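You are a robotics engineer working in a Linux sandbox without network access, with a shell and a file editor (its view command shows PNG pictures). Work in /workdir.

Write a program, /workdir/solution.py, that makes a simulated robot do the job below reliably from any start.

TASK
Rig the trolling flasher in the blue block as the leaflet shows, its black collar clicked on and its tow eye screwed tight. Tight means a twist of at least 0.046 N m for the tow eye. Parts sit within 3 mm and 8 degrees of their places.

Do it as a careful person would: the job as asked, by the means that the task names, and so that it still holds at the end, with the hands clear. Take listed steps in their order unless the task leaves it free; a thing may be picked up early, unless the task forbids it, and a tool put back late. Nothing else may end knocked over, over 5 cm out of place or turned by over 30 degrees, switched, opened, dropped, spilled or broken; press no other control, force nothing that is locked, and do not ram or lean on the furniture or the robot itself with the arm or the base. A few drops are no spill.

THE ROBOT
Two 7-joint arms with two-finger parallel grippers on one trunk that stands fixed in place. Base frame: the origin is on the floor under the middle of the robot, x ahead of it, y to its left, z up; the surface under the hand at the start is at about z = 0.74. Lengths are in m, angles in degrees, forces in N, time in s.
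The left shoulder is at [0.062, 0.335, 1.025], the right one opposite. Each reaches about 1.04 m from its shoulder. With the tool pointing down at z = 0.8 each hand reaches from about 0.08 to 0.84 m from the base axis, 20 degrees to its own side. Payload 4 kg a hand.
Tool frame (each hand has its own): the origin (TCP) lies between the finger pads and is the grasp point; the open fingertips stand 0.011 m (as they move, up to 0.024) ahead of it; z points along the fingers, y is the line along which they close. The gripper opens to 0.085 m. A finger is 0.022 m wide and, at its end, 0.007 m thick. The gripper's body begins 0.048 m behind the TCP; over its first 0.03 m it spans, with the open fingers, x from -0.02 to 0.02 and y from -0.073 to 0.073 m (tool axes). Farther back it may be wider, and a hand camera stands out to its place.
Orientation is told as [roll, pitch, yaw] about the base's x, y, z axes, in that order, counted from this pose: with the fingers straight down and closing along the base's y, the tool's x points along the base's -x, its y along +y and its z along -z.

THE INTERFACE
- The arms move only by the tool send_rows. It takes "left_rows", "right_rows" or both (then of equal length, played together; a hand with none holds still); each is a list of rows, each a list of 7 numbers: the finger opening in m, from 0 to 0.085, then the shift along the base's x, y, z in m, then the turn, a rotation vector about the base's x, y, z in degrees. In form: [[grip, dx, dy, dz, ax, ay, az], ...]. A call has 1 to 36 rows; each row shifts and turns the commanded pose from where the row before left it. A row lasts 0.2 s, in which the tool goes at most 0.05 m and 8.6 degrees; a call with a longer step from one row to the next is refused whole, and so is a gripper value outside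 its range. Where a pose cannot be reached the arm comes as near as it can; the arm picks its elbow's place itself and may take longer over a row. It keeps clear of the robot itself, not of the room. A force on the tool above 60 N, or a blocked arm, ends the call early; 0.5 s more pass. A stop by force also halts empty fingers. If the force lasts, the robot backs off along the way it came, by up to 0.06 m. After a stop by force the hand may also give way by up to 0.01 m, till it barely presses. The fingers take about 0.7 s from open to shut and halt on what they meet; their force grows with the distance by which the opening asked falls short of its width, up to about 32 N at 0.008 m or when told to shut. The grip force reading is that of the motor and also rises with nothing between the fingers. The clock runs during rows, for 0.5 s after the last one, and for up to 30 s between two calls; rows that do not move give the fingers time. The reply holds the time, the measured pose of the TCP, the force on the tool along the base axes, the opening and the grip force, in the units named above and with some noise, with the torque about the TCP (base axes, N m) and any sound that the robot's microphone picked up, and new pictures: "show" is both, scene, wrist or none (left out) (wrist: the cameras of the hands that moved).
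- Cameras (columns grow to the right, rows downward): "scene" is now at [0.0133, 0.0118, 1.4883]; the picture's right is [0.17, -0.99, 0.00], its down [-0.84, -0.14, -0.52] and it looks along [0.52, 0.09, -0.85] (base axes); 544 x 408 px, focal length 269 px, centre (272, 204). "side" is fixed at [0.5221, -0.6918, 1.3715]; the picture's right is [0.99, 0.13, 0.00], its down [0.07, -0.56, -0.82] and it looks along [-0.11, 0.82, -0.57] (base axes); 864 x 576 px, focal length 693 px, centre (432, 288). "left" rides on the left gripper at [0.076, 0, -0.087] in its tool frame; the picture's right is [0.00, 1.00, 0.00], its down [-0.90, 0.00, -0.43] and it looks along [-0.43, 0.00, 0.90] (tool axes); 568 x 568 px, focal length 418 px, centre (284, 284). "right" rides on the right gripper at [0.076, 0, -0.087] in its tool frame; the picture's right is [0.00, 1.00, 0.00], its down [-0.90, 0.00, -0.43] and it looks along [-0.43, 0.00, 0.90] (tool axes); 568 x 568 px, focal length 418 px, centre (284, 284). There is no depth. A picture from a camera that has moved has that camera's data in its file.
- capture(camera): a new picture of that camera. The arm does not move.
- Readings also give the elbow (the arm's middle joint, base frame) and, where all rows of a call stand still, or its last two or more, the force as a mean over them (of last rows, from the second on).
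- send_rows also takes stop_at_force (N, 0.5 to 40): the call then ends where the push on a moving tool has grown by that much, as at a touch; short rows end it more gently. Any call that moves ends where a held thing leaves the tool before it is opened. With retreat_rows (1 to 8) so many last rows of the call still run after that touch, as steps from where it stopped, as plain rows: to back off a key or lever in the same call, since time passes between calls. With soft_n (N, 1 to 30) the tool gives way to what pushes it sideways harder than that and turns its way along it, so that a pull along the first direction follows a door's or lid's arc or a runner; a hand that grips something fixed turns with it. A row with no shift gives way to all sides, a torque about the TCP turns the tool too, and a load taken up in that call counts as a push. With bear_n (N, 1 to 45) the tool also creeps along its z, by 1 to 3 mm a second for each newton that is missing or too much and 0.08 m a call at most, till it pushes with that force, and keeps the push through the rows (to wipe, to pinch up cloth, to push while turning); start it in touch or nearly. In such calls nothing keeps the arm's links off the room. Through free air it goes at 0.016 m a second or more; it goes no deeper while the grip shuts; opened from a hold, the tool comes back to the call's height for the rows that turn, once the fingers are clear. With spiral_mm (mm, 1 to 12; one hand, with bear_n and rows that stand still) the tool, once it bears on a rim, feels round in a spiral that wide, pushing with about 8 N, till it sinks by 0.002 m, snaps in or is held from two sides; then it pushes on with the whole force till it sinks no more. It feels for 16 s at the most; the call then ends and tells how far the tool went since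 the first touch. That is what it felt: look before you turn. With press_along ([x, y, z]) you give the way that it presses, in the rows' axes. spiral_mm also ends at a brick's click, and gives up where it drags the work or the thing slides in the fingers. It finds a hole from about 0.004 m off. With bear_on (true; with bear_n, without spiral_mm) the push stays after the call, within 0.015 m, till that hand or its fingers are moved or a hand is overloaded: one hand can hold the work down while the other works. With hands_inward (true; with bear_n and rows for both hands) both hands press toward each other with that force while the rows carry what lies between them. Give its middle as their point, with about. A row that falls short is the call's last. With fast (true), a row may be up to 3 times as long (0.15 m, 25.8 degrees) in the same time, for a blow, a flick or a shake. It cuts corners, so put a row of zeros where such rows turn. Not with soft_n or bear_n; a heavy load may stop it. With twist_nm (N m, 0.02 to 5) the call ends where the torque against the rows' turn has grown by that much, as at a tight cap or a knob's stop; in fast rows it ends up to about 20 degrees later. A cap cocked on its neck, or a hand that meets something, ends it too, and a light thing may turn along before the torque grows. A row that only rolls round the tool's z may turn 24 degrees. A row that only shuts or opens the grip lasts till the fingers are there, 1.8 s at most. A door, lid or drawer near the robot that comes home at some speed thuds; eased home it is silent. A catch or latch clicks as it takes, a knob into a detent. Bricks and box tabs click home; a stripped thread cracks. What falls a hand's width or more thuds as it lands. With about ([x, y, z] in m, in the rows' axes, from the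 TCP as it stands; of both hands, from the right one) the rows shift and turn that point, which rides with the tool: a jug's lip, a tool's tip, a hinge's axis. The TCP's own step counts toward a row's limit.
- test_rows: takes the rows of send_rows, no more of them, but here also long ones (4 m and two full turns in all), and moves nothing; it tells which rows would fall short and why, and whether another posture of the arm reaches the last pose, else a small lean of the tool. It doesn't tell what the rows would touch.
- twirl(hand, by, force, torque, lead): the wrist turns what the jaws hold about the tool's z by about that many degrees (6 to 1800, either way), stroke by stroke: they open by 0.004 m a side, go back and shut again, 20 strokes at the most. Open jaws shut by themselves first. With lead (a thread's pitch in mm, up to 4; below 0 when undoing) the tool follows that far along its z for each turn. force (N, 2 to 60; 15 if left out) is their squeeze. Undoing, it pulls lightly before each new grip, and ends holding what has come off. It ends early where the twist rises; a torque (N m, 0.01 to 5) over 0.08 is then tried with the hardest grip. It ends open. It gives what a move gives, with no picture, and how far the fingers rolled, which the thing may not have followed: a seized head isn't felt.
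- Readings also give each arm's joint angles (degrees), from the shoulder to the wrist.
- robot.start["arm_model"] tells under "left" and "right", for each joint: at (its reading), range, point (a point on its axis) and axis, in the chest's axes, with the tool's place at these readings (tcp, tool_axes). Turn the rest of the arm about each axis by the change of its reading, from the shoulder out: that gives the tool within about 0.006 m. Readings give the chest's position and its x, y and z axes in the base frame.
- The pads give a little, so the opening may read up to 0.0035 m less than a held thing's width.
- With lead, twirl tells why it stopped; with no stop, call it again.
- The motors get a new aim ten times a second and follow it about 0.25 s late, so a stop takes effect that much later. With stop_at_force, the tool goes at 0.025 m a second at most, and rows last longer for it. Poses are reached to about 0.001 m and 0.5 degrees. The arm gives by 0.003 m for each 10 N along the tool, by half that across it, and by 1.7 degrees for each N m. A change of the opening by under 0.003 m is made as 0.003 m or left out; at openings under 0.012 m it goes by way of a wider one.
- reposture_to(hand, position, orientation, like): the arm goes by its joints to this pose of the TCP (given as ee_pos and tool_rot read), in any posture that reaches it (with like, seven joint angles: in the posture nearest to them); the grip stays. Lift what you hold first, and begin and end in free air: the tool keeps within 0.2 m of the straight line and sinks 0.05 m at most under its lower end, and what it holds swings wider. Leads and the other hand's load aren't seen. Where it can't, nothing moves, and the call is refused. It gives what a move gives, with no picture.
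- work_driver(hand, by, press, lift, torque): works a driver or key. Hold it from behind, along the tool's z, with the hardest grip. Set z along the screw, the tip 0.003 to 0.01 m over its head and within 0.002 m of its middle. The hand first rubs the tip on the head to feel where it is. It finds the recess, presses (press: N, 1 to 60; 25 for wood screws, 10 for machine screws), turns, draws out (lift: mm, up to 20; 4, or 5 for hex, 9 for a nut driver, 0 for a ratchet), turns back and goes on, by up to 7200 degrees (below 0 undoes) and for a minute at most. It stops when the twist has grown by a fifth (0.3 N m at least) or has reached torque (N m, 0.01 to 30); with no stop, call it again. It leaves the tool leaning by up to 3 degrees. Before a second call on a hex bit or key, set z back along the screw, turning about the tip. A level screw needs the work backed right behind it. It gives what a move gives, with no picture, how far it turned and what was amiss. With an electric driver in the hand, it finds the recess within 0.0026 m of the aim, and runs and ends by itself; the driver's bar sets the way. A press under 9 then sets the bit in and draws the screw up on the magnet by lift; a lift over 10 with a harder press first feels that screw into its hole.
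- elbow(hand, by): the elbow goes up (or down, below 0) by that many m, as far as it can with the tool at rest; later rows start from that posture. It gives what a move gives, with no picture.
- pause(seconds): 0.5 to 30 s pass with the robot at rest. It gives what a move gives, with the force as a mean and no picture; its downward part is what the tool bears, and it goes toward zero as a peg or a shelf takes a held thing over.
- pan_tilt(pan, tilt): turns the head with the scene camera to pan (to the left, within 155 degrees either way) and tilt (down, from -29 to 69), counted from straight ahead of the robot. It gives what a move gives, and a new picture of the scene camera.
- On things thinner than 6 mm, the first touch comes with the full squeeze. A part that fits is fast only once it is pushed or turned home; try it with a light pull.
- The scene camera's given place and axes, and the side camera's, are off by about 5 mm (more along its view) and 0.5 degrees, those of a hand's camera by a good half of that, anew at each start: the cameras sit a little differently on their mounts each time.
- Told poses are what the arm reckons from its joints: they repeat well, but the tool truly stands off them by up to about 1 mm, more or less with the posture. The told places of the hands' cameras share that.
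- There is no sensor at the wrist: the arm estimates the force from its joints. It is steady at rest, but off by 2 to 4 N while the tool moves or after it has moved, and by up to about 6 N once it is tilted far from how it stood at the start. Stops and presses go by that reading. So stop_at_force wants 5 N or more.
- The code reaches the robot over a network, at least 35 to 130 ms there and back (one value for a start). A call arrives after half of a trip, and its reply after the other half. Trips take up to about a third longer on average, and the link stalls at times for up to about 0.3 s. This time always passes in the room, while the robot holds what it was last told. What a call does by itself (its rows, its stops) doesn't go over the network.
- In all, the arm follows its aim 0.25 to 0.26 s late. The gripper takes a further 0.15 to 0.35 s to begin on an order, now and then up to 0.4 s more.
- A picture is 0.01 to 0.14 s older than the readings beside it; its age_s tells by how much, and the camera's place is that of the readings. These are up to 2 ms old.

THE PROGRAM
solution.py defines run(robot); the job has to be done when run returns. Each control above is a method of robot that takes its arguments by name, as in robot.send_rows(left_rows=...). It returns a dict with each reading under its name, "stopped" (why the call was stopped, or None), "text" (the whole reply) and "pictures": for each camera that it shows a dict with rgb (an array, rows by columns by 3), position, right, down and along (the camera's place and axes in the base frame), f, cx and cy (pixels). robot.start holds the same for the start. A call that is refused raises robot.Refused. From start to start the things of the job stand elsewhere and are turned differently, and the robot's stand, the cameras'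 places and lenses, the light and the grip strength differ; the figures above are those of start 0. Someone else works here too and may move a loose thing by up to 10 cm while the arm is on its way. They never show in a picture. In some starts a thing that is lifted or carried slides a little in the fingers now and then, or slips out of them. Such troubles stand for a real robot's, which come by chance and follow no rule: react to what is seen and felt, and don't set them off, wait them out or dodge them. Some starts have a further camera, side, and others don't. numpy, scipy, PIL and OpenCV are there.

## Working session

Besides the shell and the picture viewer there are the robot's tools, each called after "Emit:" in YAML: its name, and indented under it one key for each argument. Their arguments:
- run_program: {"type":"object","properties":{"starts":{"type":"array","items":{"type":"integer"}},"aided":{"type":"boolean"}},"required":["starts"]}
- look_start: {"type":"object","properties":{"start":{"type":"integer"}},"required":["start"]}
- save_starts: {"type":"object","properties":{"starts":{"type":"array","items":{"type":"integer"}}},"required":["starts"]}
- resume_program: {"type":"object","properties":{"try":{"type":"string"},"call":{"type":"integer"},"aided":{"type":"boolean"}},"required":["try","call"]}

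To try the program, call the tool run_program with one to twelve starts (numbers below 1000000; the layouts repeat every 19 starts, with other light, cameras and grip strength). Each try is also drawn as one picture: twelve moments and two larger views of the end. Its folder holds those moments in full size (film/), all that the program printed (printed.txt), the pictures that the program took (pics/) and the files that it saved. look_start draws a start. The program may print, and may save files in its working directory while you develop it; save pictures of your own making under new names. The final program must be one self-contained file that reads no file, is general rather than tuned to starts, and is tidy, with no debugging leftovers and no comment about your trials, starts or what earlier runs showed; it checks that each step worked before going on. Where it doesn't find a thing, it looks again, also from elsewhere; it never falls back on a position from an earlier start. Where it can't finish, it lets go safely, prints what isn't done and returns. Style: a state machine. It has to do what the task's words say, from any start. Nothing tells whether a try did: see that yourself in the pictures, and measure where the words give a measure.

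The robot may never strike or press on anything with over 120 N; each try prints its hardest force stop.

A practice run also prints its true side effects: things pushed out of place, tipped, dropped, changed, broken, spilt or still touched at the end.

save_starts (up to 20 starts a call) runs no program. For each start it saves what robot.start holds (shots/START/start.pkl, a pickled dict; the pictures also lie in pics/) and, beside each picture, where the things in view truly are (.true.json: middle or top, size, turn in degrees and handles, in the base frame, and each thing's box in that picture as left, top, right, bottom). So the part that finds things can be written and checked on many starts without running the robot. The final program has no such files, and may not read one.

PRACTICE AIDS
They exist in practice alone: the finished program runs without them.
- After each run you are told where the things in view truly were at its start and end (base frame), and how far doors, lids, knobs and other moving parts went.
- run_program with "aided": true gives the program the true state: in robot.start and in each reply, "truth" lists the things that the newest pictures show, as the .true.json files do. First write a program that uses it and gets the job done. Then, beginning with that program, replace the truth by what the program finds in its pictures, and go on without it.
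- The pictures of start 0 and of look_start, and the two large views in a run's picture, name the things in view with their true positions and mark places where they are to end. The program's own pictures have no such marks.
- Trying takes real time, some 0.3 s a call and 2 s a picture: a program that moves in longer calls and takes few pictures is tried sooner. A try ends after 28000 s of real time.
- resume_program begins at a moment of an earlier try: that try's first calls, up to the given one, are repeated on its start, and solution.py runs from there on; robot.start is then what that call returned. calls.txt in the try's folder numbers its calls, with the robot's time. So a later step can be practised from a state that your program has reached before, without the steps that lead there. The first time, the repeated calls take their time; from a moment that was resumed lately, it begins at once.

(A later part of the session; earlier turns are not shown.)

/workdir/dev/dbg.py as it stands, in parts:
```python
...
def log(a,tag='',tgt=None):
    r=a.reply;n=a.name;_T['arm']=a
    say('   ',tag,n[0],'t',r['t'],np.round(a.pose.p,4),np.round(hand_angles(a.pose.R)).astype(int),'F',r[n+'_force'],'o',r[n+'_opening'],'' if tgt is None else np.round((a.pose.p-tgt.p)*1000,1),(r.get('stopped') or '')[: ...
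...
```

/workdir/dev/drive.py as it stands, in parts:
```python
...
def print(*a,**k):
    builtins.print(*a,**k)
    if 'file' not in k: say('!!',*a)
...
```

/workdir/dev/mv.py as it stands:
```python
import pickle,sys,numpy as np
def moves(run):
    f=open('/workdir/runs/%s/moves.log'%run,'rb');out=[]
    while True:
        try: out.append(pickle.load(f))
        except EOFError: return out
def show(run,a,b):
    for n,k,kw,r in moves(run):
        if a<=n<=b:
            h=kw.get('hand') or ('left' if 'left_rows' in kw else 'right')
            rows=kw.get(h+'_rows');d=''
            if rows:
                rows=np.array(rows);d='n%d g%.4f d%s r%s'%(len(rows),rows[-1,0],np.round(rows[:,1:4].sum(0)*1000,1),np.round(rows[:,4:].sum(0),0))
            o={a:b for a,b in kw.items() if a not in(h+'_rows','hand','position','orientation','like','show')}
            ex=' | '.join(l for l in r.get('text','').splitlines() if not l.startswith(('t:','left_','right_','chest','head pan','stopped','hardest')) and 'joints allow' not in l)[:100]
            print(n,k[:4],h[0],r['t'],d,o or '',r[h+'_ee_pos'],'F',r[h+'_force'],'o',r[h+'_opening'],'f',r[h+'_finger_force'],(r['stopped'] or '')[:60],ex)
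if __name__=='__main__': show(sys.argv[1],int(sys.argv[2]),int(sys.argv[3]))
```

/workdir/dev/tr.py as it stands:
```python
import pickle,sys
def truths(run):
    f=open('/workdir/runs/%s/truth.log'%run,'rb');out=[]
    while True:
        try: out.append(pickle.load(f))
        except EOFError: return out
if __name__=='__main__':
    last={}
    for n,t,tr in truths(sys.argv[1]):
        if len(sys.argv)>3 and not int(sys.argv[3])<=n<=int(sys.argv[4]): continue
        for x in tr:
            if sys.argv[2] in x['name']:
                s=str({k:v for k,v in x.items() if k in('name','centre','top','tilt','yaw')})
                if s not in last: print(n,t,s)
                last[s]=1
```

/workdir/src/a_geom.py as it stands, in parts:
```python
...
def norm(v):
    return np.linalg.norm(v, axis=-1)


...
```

```bash
cd /workdir; grep -B8 -A3 snap runs/010_start0/printed.txt | cut -c1-200 | head -30; grep -n -i -B3 -A8 "collar" dev/e[4-7].py | cut -c1-170 | head -50
```

```text
== ck 152 thread 5 collar
#030 shaft rod [0.5238 0.0599 0.9845] lean 0.3 yaw 90.3 d [-1.2 -0.1 -0. ] rot [ 0.  -0.3 -0. ] share 0.90
#031 held collar [-0.011   0.0001  0.0242] lean 131.8 yaw 56.2 d [-1.4  0.1  1.6] rot [-0.   1.4 -0. ] share 0.63
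    settled r t 354.5 [0.5131 0.0561 1.0176] [20 49] F [-0.2, 0.1, 2.2] o 0.0252 elb 1.42 [-0.3 -0.1  0.4]  hardest press of base, trunk or arm so far: 63 N | stops so far: 2
    entered r t 357.5 [0.5133 0.0558 0.9992] [20 49] F [1.1, -0.1, 2.4] o 0.0252 elb 1.41 [-0.2 -0.5 -0. ]  hardest press of base, trunk or arm so far: 63 N | stops so far: 2
#032 entered collar [0.5236 0.0595 0.975 ] lean 0.6 yaw -24.9  share 0.00
    near seat r t 364.6 [0.5133 0.0561 0.8635] [20 49] F [0.1, -0.1, 2.7] o 0.0252 elb 1.35 [-1.1 -0.2 13.1]  hardest press of base, trunk or arm so far: 63 N | stops so far: 2
    seat r t 368.4 [0.5143 0.0568 0.8491] [20 49] F [1.6, 0.8, 7.8] o 0.0252 elb 1.34 [-0.1  0.5 -1.3]  hardest press of base, trunk or arm so far: 63 N | stops so far: 2
    pressed r t 371.6 [0.5166 0.058  0.8471] [20 50] F [-0.6, -1.3, 26.1] o 0.0252 elb 1.33 [ 2.2  1.7 -3.3]  heard: snap | hardest press of base, trunk or arm so far: 63 N | stops so far: 2
== ck 165 draw_back 5 collar
#033 rigged collar [0.5245 0.0603 0.8242] lean 2.2 yaw -25.2 d [-0.1  0.4 -2. ] rot [ 0.  -0.2  0. ] share 0.61
== ck 167 next_part 6 collar
dev/e4.py-11-        a.reposture(hi,q);log(a,'repo',hi)
dev/e4.py-12-        a.move(pose);log(a,'mv',pose)
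dev/e4.py-13-    R.move(Pose([0.4,-0.3,1.08],R.pose.R))
dev/e4.py:14:    for a,n,t,az in [(L,'collar',[0.361,0.366,0.762],-40),(L,'bush',[0.433,0.359,0.767],-30),(L,'keel',[0.462,0.298,0.766],-50),(L,'star',[0.54,0.35,0.779],-
dev/e4.py-15-                   (R,'hood',[0.34,0.059,0.767],-90),(R,'bead',[0.416,-0.028,0.763],-90),(R,'tip',[0.45,-0.035,0.772],-150),(R,'cone',[0.39,-0.16,0.766],-90)
dev/e4.py-16-        if n=='hood': L.move(Pose([0.45,0.35,1.05],L.pose.R))
dev/e4.py-17-        t=np.array(t)
dev/e4.py-18-        if n=='star': t=t+[0,0,0.0]
dev/e4.py-19-        p=aim(a,t+[0,0,0.012 if n in('star','carrier','leaf','block','toweye','tube') else 0.0],az,-35,[0.0,0,0.035 if n not in('star','leaf','block','toweye
dev/e4.py-20-        if a.chain.solve(p) is None or a.chain.solve(Pose(at_height(p.p,0.95),p.R)) is None: print('unreach',n);continue
dev/e4.py-21-        hop(a,p);keep(a.look(),'s_'+n);log(a,n,p)
dev/e4.py:22:        if n=='collar':
dev/e4.py-23-            for i in range(3): a.move(p,rest=2);log(a,'corr',p)
dev/e4.py-24-            for d in ([.0005,0,0],[0,.0005,0],[0,0,.0005],[-.0002,-.0002,0]):
dev/e4.py-25-                p=p.shifted(d);a.move(p,rest=2);log(a,'small',p)
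dev/e4.py-26-        c=Pose(t+[0,0,0.13],hand(az,25.5));c=Pose(c.p-c.R@a.mount.p,c.R)
dev/e4.py-27-        if n=='leaf' or n=='toweye' or n=='tube': c=c.shifted([0,0,0.05])
dev/e4.py-28-        if a.chain.solve(c) is not None:
dev/e4.py-29-            a.move(a.pose.shifted([0,0,0.04]),c.shifted([0,0,0.04]));keep(a.look(c),'t_'+n);log(a,n,c)
```

```bash
cd /workdir; for k in shaft "keel weight" "green bead" "star bush" "disc star" collar "red bead" "leaf carrier" "core tube" "leaf \[" "leaf hood" "nose cone"; do echo -n "$k: "; grep -h "rigged $k" runs/019_start*/log.txt | sed -E 's/.* d \[ *[-0-9.]+ +[-0-9.]+ +([-0-9.]+) *\].*share ([0-9.]+).*/\2(\1)/' | sed 's/0\././;s/\(\...\)./\1/' | tr '\n' ' '; echo; done; grep -E "green bead|lowered|entered|STOP" runs/019_start27/log.txt | grep -v survey | cut -c1-170 | sed -n 1,40p; python3 - <<'E'
import sys,re;sys.path.insert(0,'/workdir/dev')
from mv import moves
for s in range(19,31):
    m=moves('019_start%d'%s);print(s,re.findall('hardest.*',m[-1][3]['text']),end='; ')
E
```

```text
shaft: .77(-0.3) .74(-0.6) .71(-0.8) .73(-0.8) .77(-0.6) .72(-0.5) .71(0.) .72(-0.7) .49(-0.6) .47(-0.5) .72(-0.7) 
keel weight: .74(0.4) .66(-1.) .69(-0.1) .72(-0.7) .65(-0.2) .71(-1.9) .65(-0.7) .72(-0.4) .72(-0.5) .70(-2.1) .72(-0.5) 
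green bead: .53(-1.1) .56(-1.) .66(0.3) .71(-0.8) .67(0.8) .69(0.5) .75(-0.) .47(-1.6) .81(-0.6) .66(0.2) .29(-1.) .65(-0.) .80(0.1) .71(-0.4) .60(-0.2) 
star bush: .75(0.2) .76(-2.2) .78(-1.1) .79(-0.1) .81(0.) .51(-0.1) .47(-1.3) .85(-0.2) .82(-1.3) .80(0.) 
disc star: .37(1.3) .76(-2.2) .77(-0.5) .78(-1.5) .80(-4.5) .24(0.2) .70(-1.5) .74(-1.4) .74(-0.2) 
collar: .62(-0.5) .60(0.6) .57(-1.5) .53(-0.8) .50(1.1) .51(-1.6) .54(-0.) .59(-0.6) .56(0.6) 
red bead: .69(-0.1) .69(-0.1) .66(-0.4) .64(1.1) .67(-0.6) .68(-0.6) .54(-0.1) .77(-2.3) .41(1.4) .69(0.1) .67(0.) .70(-2.) .72(1.4) 
leaf carrier: .65(-0.3) .62(-1.3) .64(-1.5) .54(-1.8) .63(-2.4) .48(-1.2) .64(-0.6) .56(-2.1) .54(-1.1) 
core tube: .84(0.) .84(-0.1) .80(-0.7) .86(-2.8) .54(-2.2) .89(-0.7) .83(-1.6) .83(-0.7) 
leaf \[: .77(0.7) .82(-0.4) .51(-0.) .76(-0.3) .81(0.5) .75(0.1) .76(-0.4) .69(0.3) .85(0.3) .92(0.8) .79(0.1) .81(-0.1) .72(0.) .75(0.1) .76(-0.1) .72(-0.) .69(-0.7) .60(-0.) .89(0.9) .86(0.8) .79(0.5) .82(-0.2) .71(0.3) .85(1.2) 
leaf hood: .74(-2.6) .81(-1.5) .82(-1.3) .75(-3.6) .83(-1.8) 
nose cone: .58(-0.7) .63(-1.1) .71(-1.6) .69(0.3) 
    lowered to 209.0: 0.9 short r t 587.9 [ 0.4223 -0.1019  0.9964] [90 52] F [-1.0, -1.9, -0.5] o 0.0172   
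#072 entered keel weight [ 0.4226 -0.0906  0.9794] lean 0.6 yaw 45.1  share 0.000 TRUE err [ 0.6 -0.6  0.4] tilt 1 yaw -163.0
    lowered to 43.0: -0.0 short r t 596.3 [ 0.4259 -0.1019  0.8295] [90 52] F [-0.2, -0.6, -0.6] o 0.0172   
    lowered to 20.0: 5.4 short r t 601.5 [ 0.4256 -0.1017  0.8119] [90 52] F [-1.1, 0.2, -0.7] o 0.0172  stopped in row 19 (right hand): the forc 
== ck 240 approach 2 green bead t 605.8
#074 located green bead [0.4948 0.0012 0.7635] lean 0.1 yaw 0.0 d [-0.4  0.6 -1.3] rot [ 0.1 -0.1  0.7] share 0.887 TRUE err [-0.2  0.2  0.5] tilt 0 yaw 25.0
== ck 252 approach 2 green bead t 642.0
== ck 252 take 2 green bead t 642.0
#075 slid green bead [-0.0076 -0.      0.0214] lean 128.2 yaw -0.4 d [ 0.3 -0.  -0.3] rot [-0.   0.1 -0.1] share 0.974 TRUE err [-0.2 -0.7  0.6] tilt 0 yaw 25.0
#076 held green bead [-0.0078 -0.      0.0216] lean 128.1 yaw -0.4 d [ 0.1 -0.  -0.1] rot [-0.  -0.  -0.1] share 0.971 TRUE err [-0.2 -0.7  0.3] tilt 0 yaw 25.0
== ck 258 thread 2 green bead t 654.8
    [STOP 259] stopped in row 8 (right hand): the held thing left the tool; the commanded pose is now the measured one [0.062, 0.3351, 1.4461] [0.1979, -0.192, 1.3969]
!! Step 3: the green bead slipped from the fingers.
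== ck 259 recover 2 green bead t 657.0
== ck 295 next_part 2 green bead t 785.9
== ck 295 approach 2 green bead t 785.9
#109 located green bead [ 0.4988 -0.003   0.7631] lean 0.1 yaw 0.0 d [-0.2  0.4 -2. ] rot [ 0.1 -0.1  0.2] share 0.894 TRUE err [-0.2  0.   0.1] tilt 180 yaw 137.0
== ck 300 approach 2 green bead t 830.8
== ck 300 take 2 green bead t 830.8
#110 slid green bead [-0.0074  0.      0.0211] lean 128.1 yaw -0.2 d [ 0.3  0.  -0.4] rot [0.1 0.1 0.1] share 0.966 TRUE err [-0.4  0.3  0.1] tilt 180 yaw 137.0
#111 held green bead [-0.0076 -0.      0.0213] lean 127.9 yaw -0.2 d [ 0.1 -0.  -0.2] rot [ 0.1 -0.1  0.1] share 0.964 TRUE err [-0.4  0.3 -0.2] tilt 180 yaw 137.0
== ck 305 thread 2 green bead t 841.8
#113 slid green bead [-0.007   0.      0.0206] lean 126.9 yaw -0.2 d [ 0.7  0.  -0.7] rot [ 0.1 -1.1  0.1] share 0.842 TRUE err [-0.8  0.8  1.3] tilt 180 yaw 97.0
#114 held green bead [-0.0073  0.      0.021 ] lean 127.1 yaw -0.2 d [ 0.3  0.  -0.3] rot [ 0.1 -0.8  0.1] share 0.861 TRUE err [-0.7  0.7  0.8] tilt 180 yaw 97.0
    lowered to 209.0: 0.7 short r t 856.5 [ 0.4205 -0.0697  0.994 ] [-40  54] F [-1.4, -1.9, -0.1] o 0.0132   
#115 entered green bead [ 0.4295 -0.0787  0.9758] lean 3.4 yaw -39.8  share 0.000 TRUE err [-0.5  0.3  0.8] tilt 176 yaw 97.0
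== ck 313 seat 2 green bead t 857.5
    lowered to 59.0: -1.5 short r t 864.4 [ 0.4178 -0.0811  0.8422] [-40  54] F [-0.6, -4.0, 3.2] o 0.0132   
    lowered to 36.0: 11.1 short r t 868.3 [ 0.4185 -0.0824  0.8318] [-40  55] F [0.0, -2.7, 1.7] o 0.0132  stopped in row 13 (right hand): the forc 
    lowered to 36.0: 14.0 short r t 871.9 [ 0.419  -0.0816  0.8347] [-40  54] F [-1.2, -2.9, 0.2] o 0.0132  stopped in row 6 (right hand): the force 
    lowered to 36.0: 18.0 short r t 875.8 [ 0.418  -0.0815  0.8387] [-40  54] F [-1.4, -3.9, -0.9] o 0.0132  stopped in row 6 (right hand): the force 
    lowered to 36.0: 10.9 short r t 881.7 [ 0.4171 -0.0838  0.8317] [-40  55] F [-1.7, -0.3, 1.6] o 0.0132  stopped in row 17 (right hand): the forc 
    lowered to 36.0: 6.5 short r t 887.2 [ 0.4192 -0.0852  0.8274] [-40  54] F [-1.9, -1.1, 1.2] o 0.0132  stopped in row 15 (right hand): the forc 
== ck 329 draw_back 2 green bead t 888.8
#116 rigged green bead [ 0.4263 -0.0878  0.8064] lean 3.5 yaw -39.7 d [ 0.1  0.3 -1. ] rot [-0. -0.  0.] share 0.292 TRUE err [-20.7  90.2  43.4] tilt 180 yaw -180.0
== ck 331 next_part 3 green bead t 891.6
    lowered to 209.0: -0.6 short r t 938.1 [ 0.4197 -0.102   0.9945] [90 53] F [-1.9, -0.9, 0.9] o 0.0252   
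#123 entered star bush [ 0.4202 -0.0902  0.9743] lean 1.5 yaw -75.1  share 0.000 TRUE err [ 0.1 -0.2 -0.2] tilt 2 yaw 73.0
    lowered to 69.0: -0.8 short r t 945.3 [ 0.422  -0.102   0.8543] [90 53] F [-0.7, -0.8, -1.0] o 0.0252   
    lowered to 46.0: -0.1 short r t 950.4 [ 0.4226 -0.1018  0.8321] [90 53] F [-0.3, 0.3, 1.5] o 0.0252   
19 []; 20 []; 21 []; 22 []; 23 []; 24 []; 25 []; 26 []; 27 []; 28 []; 29 []; 30 []; 
```

```bash
cd /workdir; grep -h " shaft rod" runs/019_start*/log.txt | python3 -c "
import sys,re,numpy as np
rows=[]
for l in sys.stdin:
    m=re.search(r'lean ([\d.]+).*share ([\d.]+) TRUE err \[(.*?)\] tilt (\d+)',l)
    if m: rows.append([float(m[1]),float(m[2]),*map(float,m[3].split()),float(m[4])])
r=np.array(rows);print(len(r),'lean pct',np.percentile(r[:,0],[5,50,90,97,100]),'share',np.percentile(r[:,1],[0,3,10,50]));print(r[(r[:,0]>2)|(r[:,1]<.55)|(np.hypot(r[:,2],r[:,3])>2.2)])"; python3 dev/show.py 19:27 '112*' '115*' '116*' -f -c 4 -s 400
```

```text
101 lean pct [0.2 1.3 1.7 1.8 3.3] share [0.324 0.66  0.777 0.898]
[[ 3.3    0.324  3.2   -6.8   -4.2    6.   ]
 [ 1.4    0.934  1.8    2.8    1.1    1.   ]
 [ 1.5    0.93   0.9    2.8    1.1    1.   ]
 [ 1.5    0.969  0.9    2.8    1.1    1.   ]
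 [ 0.4    0.949  1.5    2.5    1.2    0.   ]
 [ 0.3    0.964  1.2    2.6    1.2    0.   ]]
```

View /tmp/m.png

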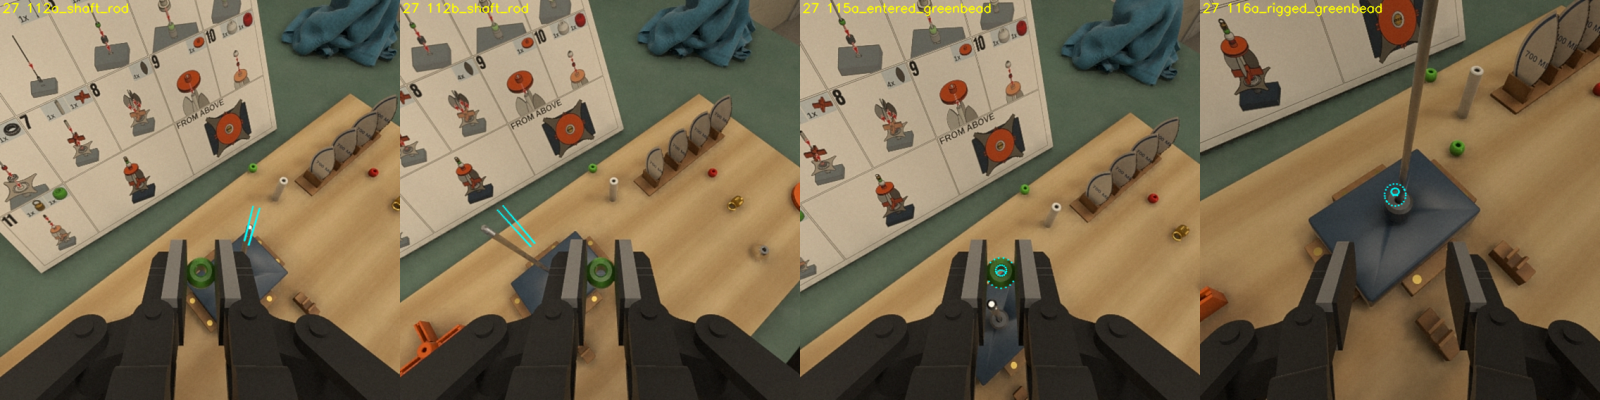

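```bash
cd /workdir; python3 dev/tr.py 019_start27 shaft 225 345 | cut -c1-150; python3 dev/mv.py 019_start27 260 296 | cut -c1-120 | head -40
```

```text
229 580.3 {'name': 'flasher shaft', 'centre': [0.424, -0.09, 0.873], 'yaw': 90.0, 'tilt': 1}
240 605.8 {'name': 'flasher shaft', 'centre': [0.426, -0.09, 0.873], 'yaw': 90.0, 'tilt': 0}
251 640.5 {'name': 'flasher shaft', 'centre': [0.419, -0.09, 0.873], 'yaw': 90.0, 'tilt': 4}
252 642.0 {'name': 'flasher shaft', 'centre': [0.427, -0.09, 0.873], 'yaw': 90.0, 'tilt': 1}
299 829.4 {'name': 'flasher shaft', 'centre': [0.42, -0.087, 0.873], 'yaw': 90.0, 'tilt': 3}
300 830.8 {'name': 'flasher shaft', 'centre': [0.419, -0.062, 0.879], 'yaw': 90.0, 'tilt': 15}
305 841.8 {'name': 'flasher shaft', 'centre': [0.425, -0.078, 0.877], 'yaw': 90.0, 'tilt': 6}
308 848.9 {'name': 'flasher shaft', 'centre': [0.424, -0.078, 0.877], 'yaw': 90.0, 'tilt': 6}
313 857.5 {'name': 'flasher shaft', 'centre': [0.423, -0.078, 0.877], 'yaw': 90.0, 'tilt': 7}
331 891.6 {'name': 'flasher shaft', 'centre': [0.422, -0.089, 0.873], 'yaw': 90.0, 'tilt': 1}
260 send r 658.8 n3 g0.0245 d[0. 0. 0.] r[0. 0. 0.]  [0.483, 0.0005, 0.9611] F [-1.9, 0.1, -0.8] o 0.0248 f 0.1  
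261 send r 659.8 n2 g0.0245 d[ 0.  0. 30.] r[0. 0. 0.]  [0.4829, 0.0004, 0.9914] F [-0.8, -0.4, -0.3] o 0.0248 f 0.1  
262 repo r 666.9   [0.4765, -0.3287, 1.3794] F [-2.5, 0.9, -1.8] o 0.0248 f 0.0  
263 repo l 671.5   [0.3152, 0.2767, 1.0517] F [1.4, -1.0, 0.7] o 0.0853 f 0.0  
264 send l 672.5 n2 g0.0850 d[0. 0. 0.] r[0. 0. 0.]  [0.3154, 0.2767, 1.0518] F [1.3, -0.8, 0.8] o 0.0853 f 0.0  
265 repo l 676.1   [0.4052, 0.1701, 1.0599] F [0.8, -1.5, 1.0] o 0.0853 f 0.0  
266 send l 677.0 n2 g0.0850 d[0. 0. 0.] r[0. 0. 0.]  [0.405, 0.1701, 1.0601] F [0.5, -1.5, 1.1] o 0.0853 f 0.1  
267 send l 679.0 n4 g0.0850 d[ -96.2 -131.   -14.6] r[  4. -18.   2.]  [0.3079, 0.0383, 1.0457] F [0.0, 0.7, 0.7] o 0.08
268 send l 679.9 n2 g0.0850 d[0. 0. 0.] r[0. 0. 0.]  [0.3081, 0.0386, 1.0457] F [-0.4, 0.7, 0.7] o 0.0853 f 0.1  
269 repo l 685.1   [0.4764, 0.3289, 1.3798] F [1.1, -2.5, -1.6] o 0.0853 f 0.1  
270 repo r 688.1   [0.4017, -0.0903, 1.0607] F [-2.4, 0.4, 0.4] o 0.0248 f 0.1  
271 send r 689.9 n2 g0.0850 d[0. 0. 0.] r[0. 0. 0.]  [0.4022, -0.0905, 1.0612] F [-1.4, 0.5, -0.4] o 0.0853 f 0.1  
272 repo r 694.0   [0.3136, -0.197, 1.0484] F [-0.5, 1.8, -1.4] o 0.0853 f 0.0  
273 send r 694.9 n2 g0.0850 d[0. 0. 0.] r[0. 0. 0.]  [0.3136, -0.1971, 1.0484] F [-0.4, 1.8, -1.4] o 0.0853 f 0.0  
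274 repo r 701.9   [0.4026, -0.3507, 1.0622] F [-2.2, 1.1, -1.6] o 0.0853 f 0.2  
275 send r 702.8 n2 g0.0850 d[0. 0. 0.] r[0. 0. 0.]  [0.4026, -0.3505, 1.0621] F [-2.1, 0.9, -1.6] o 0.0853 f 0.1  
276 send r 704.5 n4 g0.0850 d[ -96.9 -127.4  -13.3] r[  4. -18.  -3.]  [0.3055, -0.4788, 1.0482] F [-2.3, 1.0, 0.6] o 0.
277 send r 705.6 n2 g0.0850 d[0. 0. 0.] r[0. 0. 0.]  [0.3057, -0.4784, 1.049] F [-1.4, 1.4, -0.2] o 0.0853 f 0.0  
278 repo r 734.7   [0.4766, -0.3282, 1.3796] F [-2.0, -1.6, 0.1] o 0.0853 f 0.0  
279 repo l 738.1   [0.4117, 0.2985, 1.0566] F [0.6, 0.6, -0.8] o 0.0853 f 0.1  
280 send l 739.1 n2 g0.0850 d[0. 0. 0.] r[0. 0. 0.]  [0.412, 0.299, 1.0569] F [0.7, 0.7, -0.6] o 0.0853 f 0.0  
281 repo l 746.1   [0.3239, 0.166, 1.048] F [0.5, -0.4, 0.4] o 0.0853 f 0.1  
282 send l 747.1 n2 g0.0850 d[0. 0. 0.] r[0. 0. 0.]  [0.324, 0.166, 1.048] F [0.5, -0.5, 0.4] o 0.0853 f 0.2  
283 repo l 751.4   [0.4118, 0.0769, 1.0557] F [-0.2, -1.9, 0.4] o 0.0853 f 0.1  
284 send l 752.4 n2 g0.0850 d[0. 0. 0.] r[0. 0. 0.]  [0.4118, 0.077, 1.0559] F [-0.3, -2.0, 0.4] o 0.0853 f 0.0  
285 repo l 757.7   [0.3241, -0.0553, 1.045] F [1.5, -1.6, 0.3] o 0.0853 f 0.1  
286 send l 758.7 n2 g0.0850 d[0. 0. 0.] r[0. 0. 0.]  [0.3242, -0.0552, 1.045] F [1.5, -1.6, 0.4] o 0.0853 f 0.1  
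287 repo l 765.9   [0.4758, 0.3286, 1.3797] F [-0.1, -0.8, 1.5] o 0.0853 f 0.0  
288 repo r 769.0   [0.4089, -0.1463, 1.0565] F [-1.5, -0.3, -0.8] o 0.0853 f 0.1  
289 send r 769.9 n2 g0.0850 d[0. 0. 0.] r[0. 0. 0.]  [0.4092, -0.1467, 1.0568] F [-1.4, -0.5, -0.8] o 0.0853 f 0.0  
290 repo r 774.3   [0.3222, -0.2342, 1.0477] F [-1.9, 0.2, -0.7] o 0.0853 f 0.1  
291 send r 775.3 n2 g0.0850 d[0. 0. 0.] r[0. 0. 0.]  [0.3222, -0.2342, 1.0477] F [-1.9, 0.2, -0.9] o 0.0853 f 0.1  
292 repo r 782.5   [0.4093, -0.3692, 1.0577] F [-2.4, 0.6, -0.5] o 0.0853 f 0.1  
293 send r 783.5 n2 g0.0850 d[0. 0. 0.] r[0. 0. 0.]  [0.4092, -0.3689, 1.0578] F [-2.5, 0.6, -0.4] o 0.0853 f 0.2  
294 send r 784.9 n4 g0.0850 d[ -95.7 -109.   -11.1] r[  3. -18.  -3.]  [0.3139, -0.4774, 1.047] F [-2.2, -0.2, -0.3] o 0
295 send r 785.9 n2 g0.0850 d[0. 0. 0.] r[0. 0. 0.]  [0.3143, -0.4773, 1.0469] F [-2.5, 0.0, -0.7] o 0.0853 f 0.0  
296 repo r 821.4   [0.3883, -0.4258, 0.9821] F [-3.9, 0.5, 0.4] o 0.0853 f 0.1  
```

```bash
cd /workdir; python3 - <<'E'
import re,glob,numpy as np
for f in sorted(glob.glob('runs/019_start*/log.txt')):
    for l in open(f):
        m=re.search(r'^#\d+ (held|over|entered) (.*?) \[.*?(?:d \[(.*?)\] rot \[(.*?)\])? +share ([\d.]+)(?: TRUE err \[(.*?)\] tilt (\d+))?',l)
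        if not m or 'eye' in m[2]: continue
        v=lambda s: np.array(s.split(),float) if s else np.zeros(3)
        d,r,e=v(m[3]),v(m[4]),v(m[6])
        if np.linalg.norm(d)>2.2 or np.linalg.norm(r)>5 or np.linalg.norm(e)>3.2 or (m[1]=='held' and 0<float(m[5])<.5): print(f[14:16],l[:4],m[1],m[2],d,r,m[5],e,m[7])
E
```

```text
19 #092 held disc star [-0.9  0.3  0.7] [0.5 2.8 0.2] 0.765 [-1.   0.8 -3.5] 2
20 #029 held keel weight [-1.3  0.1  1.5] [-0.  -5.4 -0.1] 0.711 [ 0.4  0.1 -2.2] 0
20 #032 held keel weight [-0.6  0.1  0.7] [-0.  -0.6 -0. ] 0.773 [ 0.1 -1.1 -3.6] 5
20 #033 entered keel weight [0. 0. 0.] [0. 0. 0.] 0.000 [ 0.1 -1.3 -3.4] 6
21 #055 held disc star [-0.9 -0.1  0.9] [0.3 1.5 0.4] 0.740 [ 0.5  0.3 -3.2] 1
23 #097 entered disc star [0. 0. 0.] [0. 0. 0.] 0.000 [-0.2 -0.1 -3.2] 1
25 #113 held green bead [ 2.3 -0.   0.4] [ 0.  -3.3  0. ] 0.821 [-0.4  2.   0.9] 1
25 #129 held disc star [-0.6  0.   0.9] [0.7 1.4 0.3] 0.737 [-0.4  1.4 -3.8] 0
25 #168 entered leaf carrier [0. 0. 0.] [0. 0. 0.] 0.000 [-0.5  1.3 -2.9] 2
25 #212 held leaf hood [0.4 0.1 0.2] [0.1 0.5 0.1] 0.772 [ 0.1  2.  -2.7] 0
27 #154 held leaf carrier [-0.1  0.1 -0. ] [0.  0.2 0.4] 0.492 [ 0.6  0.  -0.3] 0
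27 #157 held leaf carrier [ 0.  0. -0.] [ 0.2 -0.2  0.3] 0.491 [-0.3  0.4  0.1] 1
28 #147 over leaf [0. 0. 0.] [0. 0. 0.] 0.000 [-0.5  1.6  4.1] 1
28 #154 held leaf hood [-3.5 -0.  -1.7] [0.2 2.6 0.2] 0.740 [-1.2 -0.4 -0.7] 1
29 #093 held disc star [-0.5  0.3  0.5] [ 0.4  3.  -0.3] 0.690 [ 0.9  1.5 -5. ] 0
29 #096 held disc star [-1.9 -0.4  1.5] [-0.6  5.  -0. ] 0.774 [-1.6  1.2 -7.3] 5
29 #127 held disc star [-0.3  0.2  0.4] [ 0.3  2.8 -0.1] 0.658 [ 0.7  1.1 -4.3] 0
29 #130 held disc star [-1.1  0.1  0.7] [0.4 3.7 0.3] 0.768 [ 0.8  1.3 -4.9] 3
29 #131 entered disc star [0. 0. 0.] [0. 0. 0.] 0.000 [ 1.2  2.4 -4.9] 7
30 #083 held disc star [-2.5 -0.1  1.4] [ 0.3  3.1 -0.2] 0.755 [-1.3  1.  -0.9] 1
```

```bash
cd /workdir; for s in 21 23 25 28 19; do echo -n "$s: "; python3 dev/tr.py 019_start$s "disc star" | sed -E "s/^([0-9]+) .*'centre': \[.*, ([0-9.]+)\], 'yaw': ([-0-9.]+), 'tilt': ([0-9]+).*/\1 \2 \3 \4/" | awk '{if($3!=p && $2<0.83)printf "%s:%d ",$1,$3; p=$3}'; echo; done; grep "^== ck" runs/019_start28/log.txt | awk '{printf "%s:%s ",$3,$4}' | cut -c400-1100
```

```text
21: 3:-90 383:-85 
23: 3:-90 
25: 3:-90 272:-91 793:-92 
28: 3:-90 183:-91 364:-93 419:-111 468:-116 498:-115 
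19: 4:-90 243:-130 278:-121 296:-122 303:-121 
roach 137:take 142:set_down 150:next_part 150:approach 156:approach 156:take 161:thread 170:seat 181:draw_back 183:next_part 183:approach 189:approach 189:take 194:thread 202:seat 218:press_collar 243:draw_back 245:next_part 245:approach 248:approach 248:take 253:thread 260:seat 264:draw_back 266:next_part 266:approach 269:approach 269:take 277:thread 288:seat 292:draw_back 294:next_part 294:approach 301:approach 301:take 307:thread 317:seat 321:draw_back 323:next_part 323:approach 327:approach 327:take 332:slot_leaf 343:next_part 343:approach 347:approach 347:take 352:slot_leaf 364:next_part 364:approach 368:approach 368:take 373:recover 375:survey 395:next_part 395:approach 398:approach 398
```

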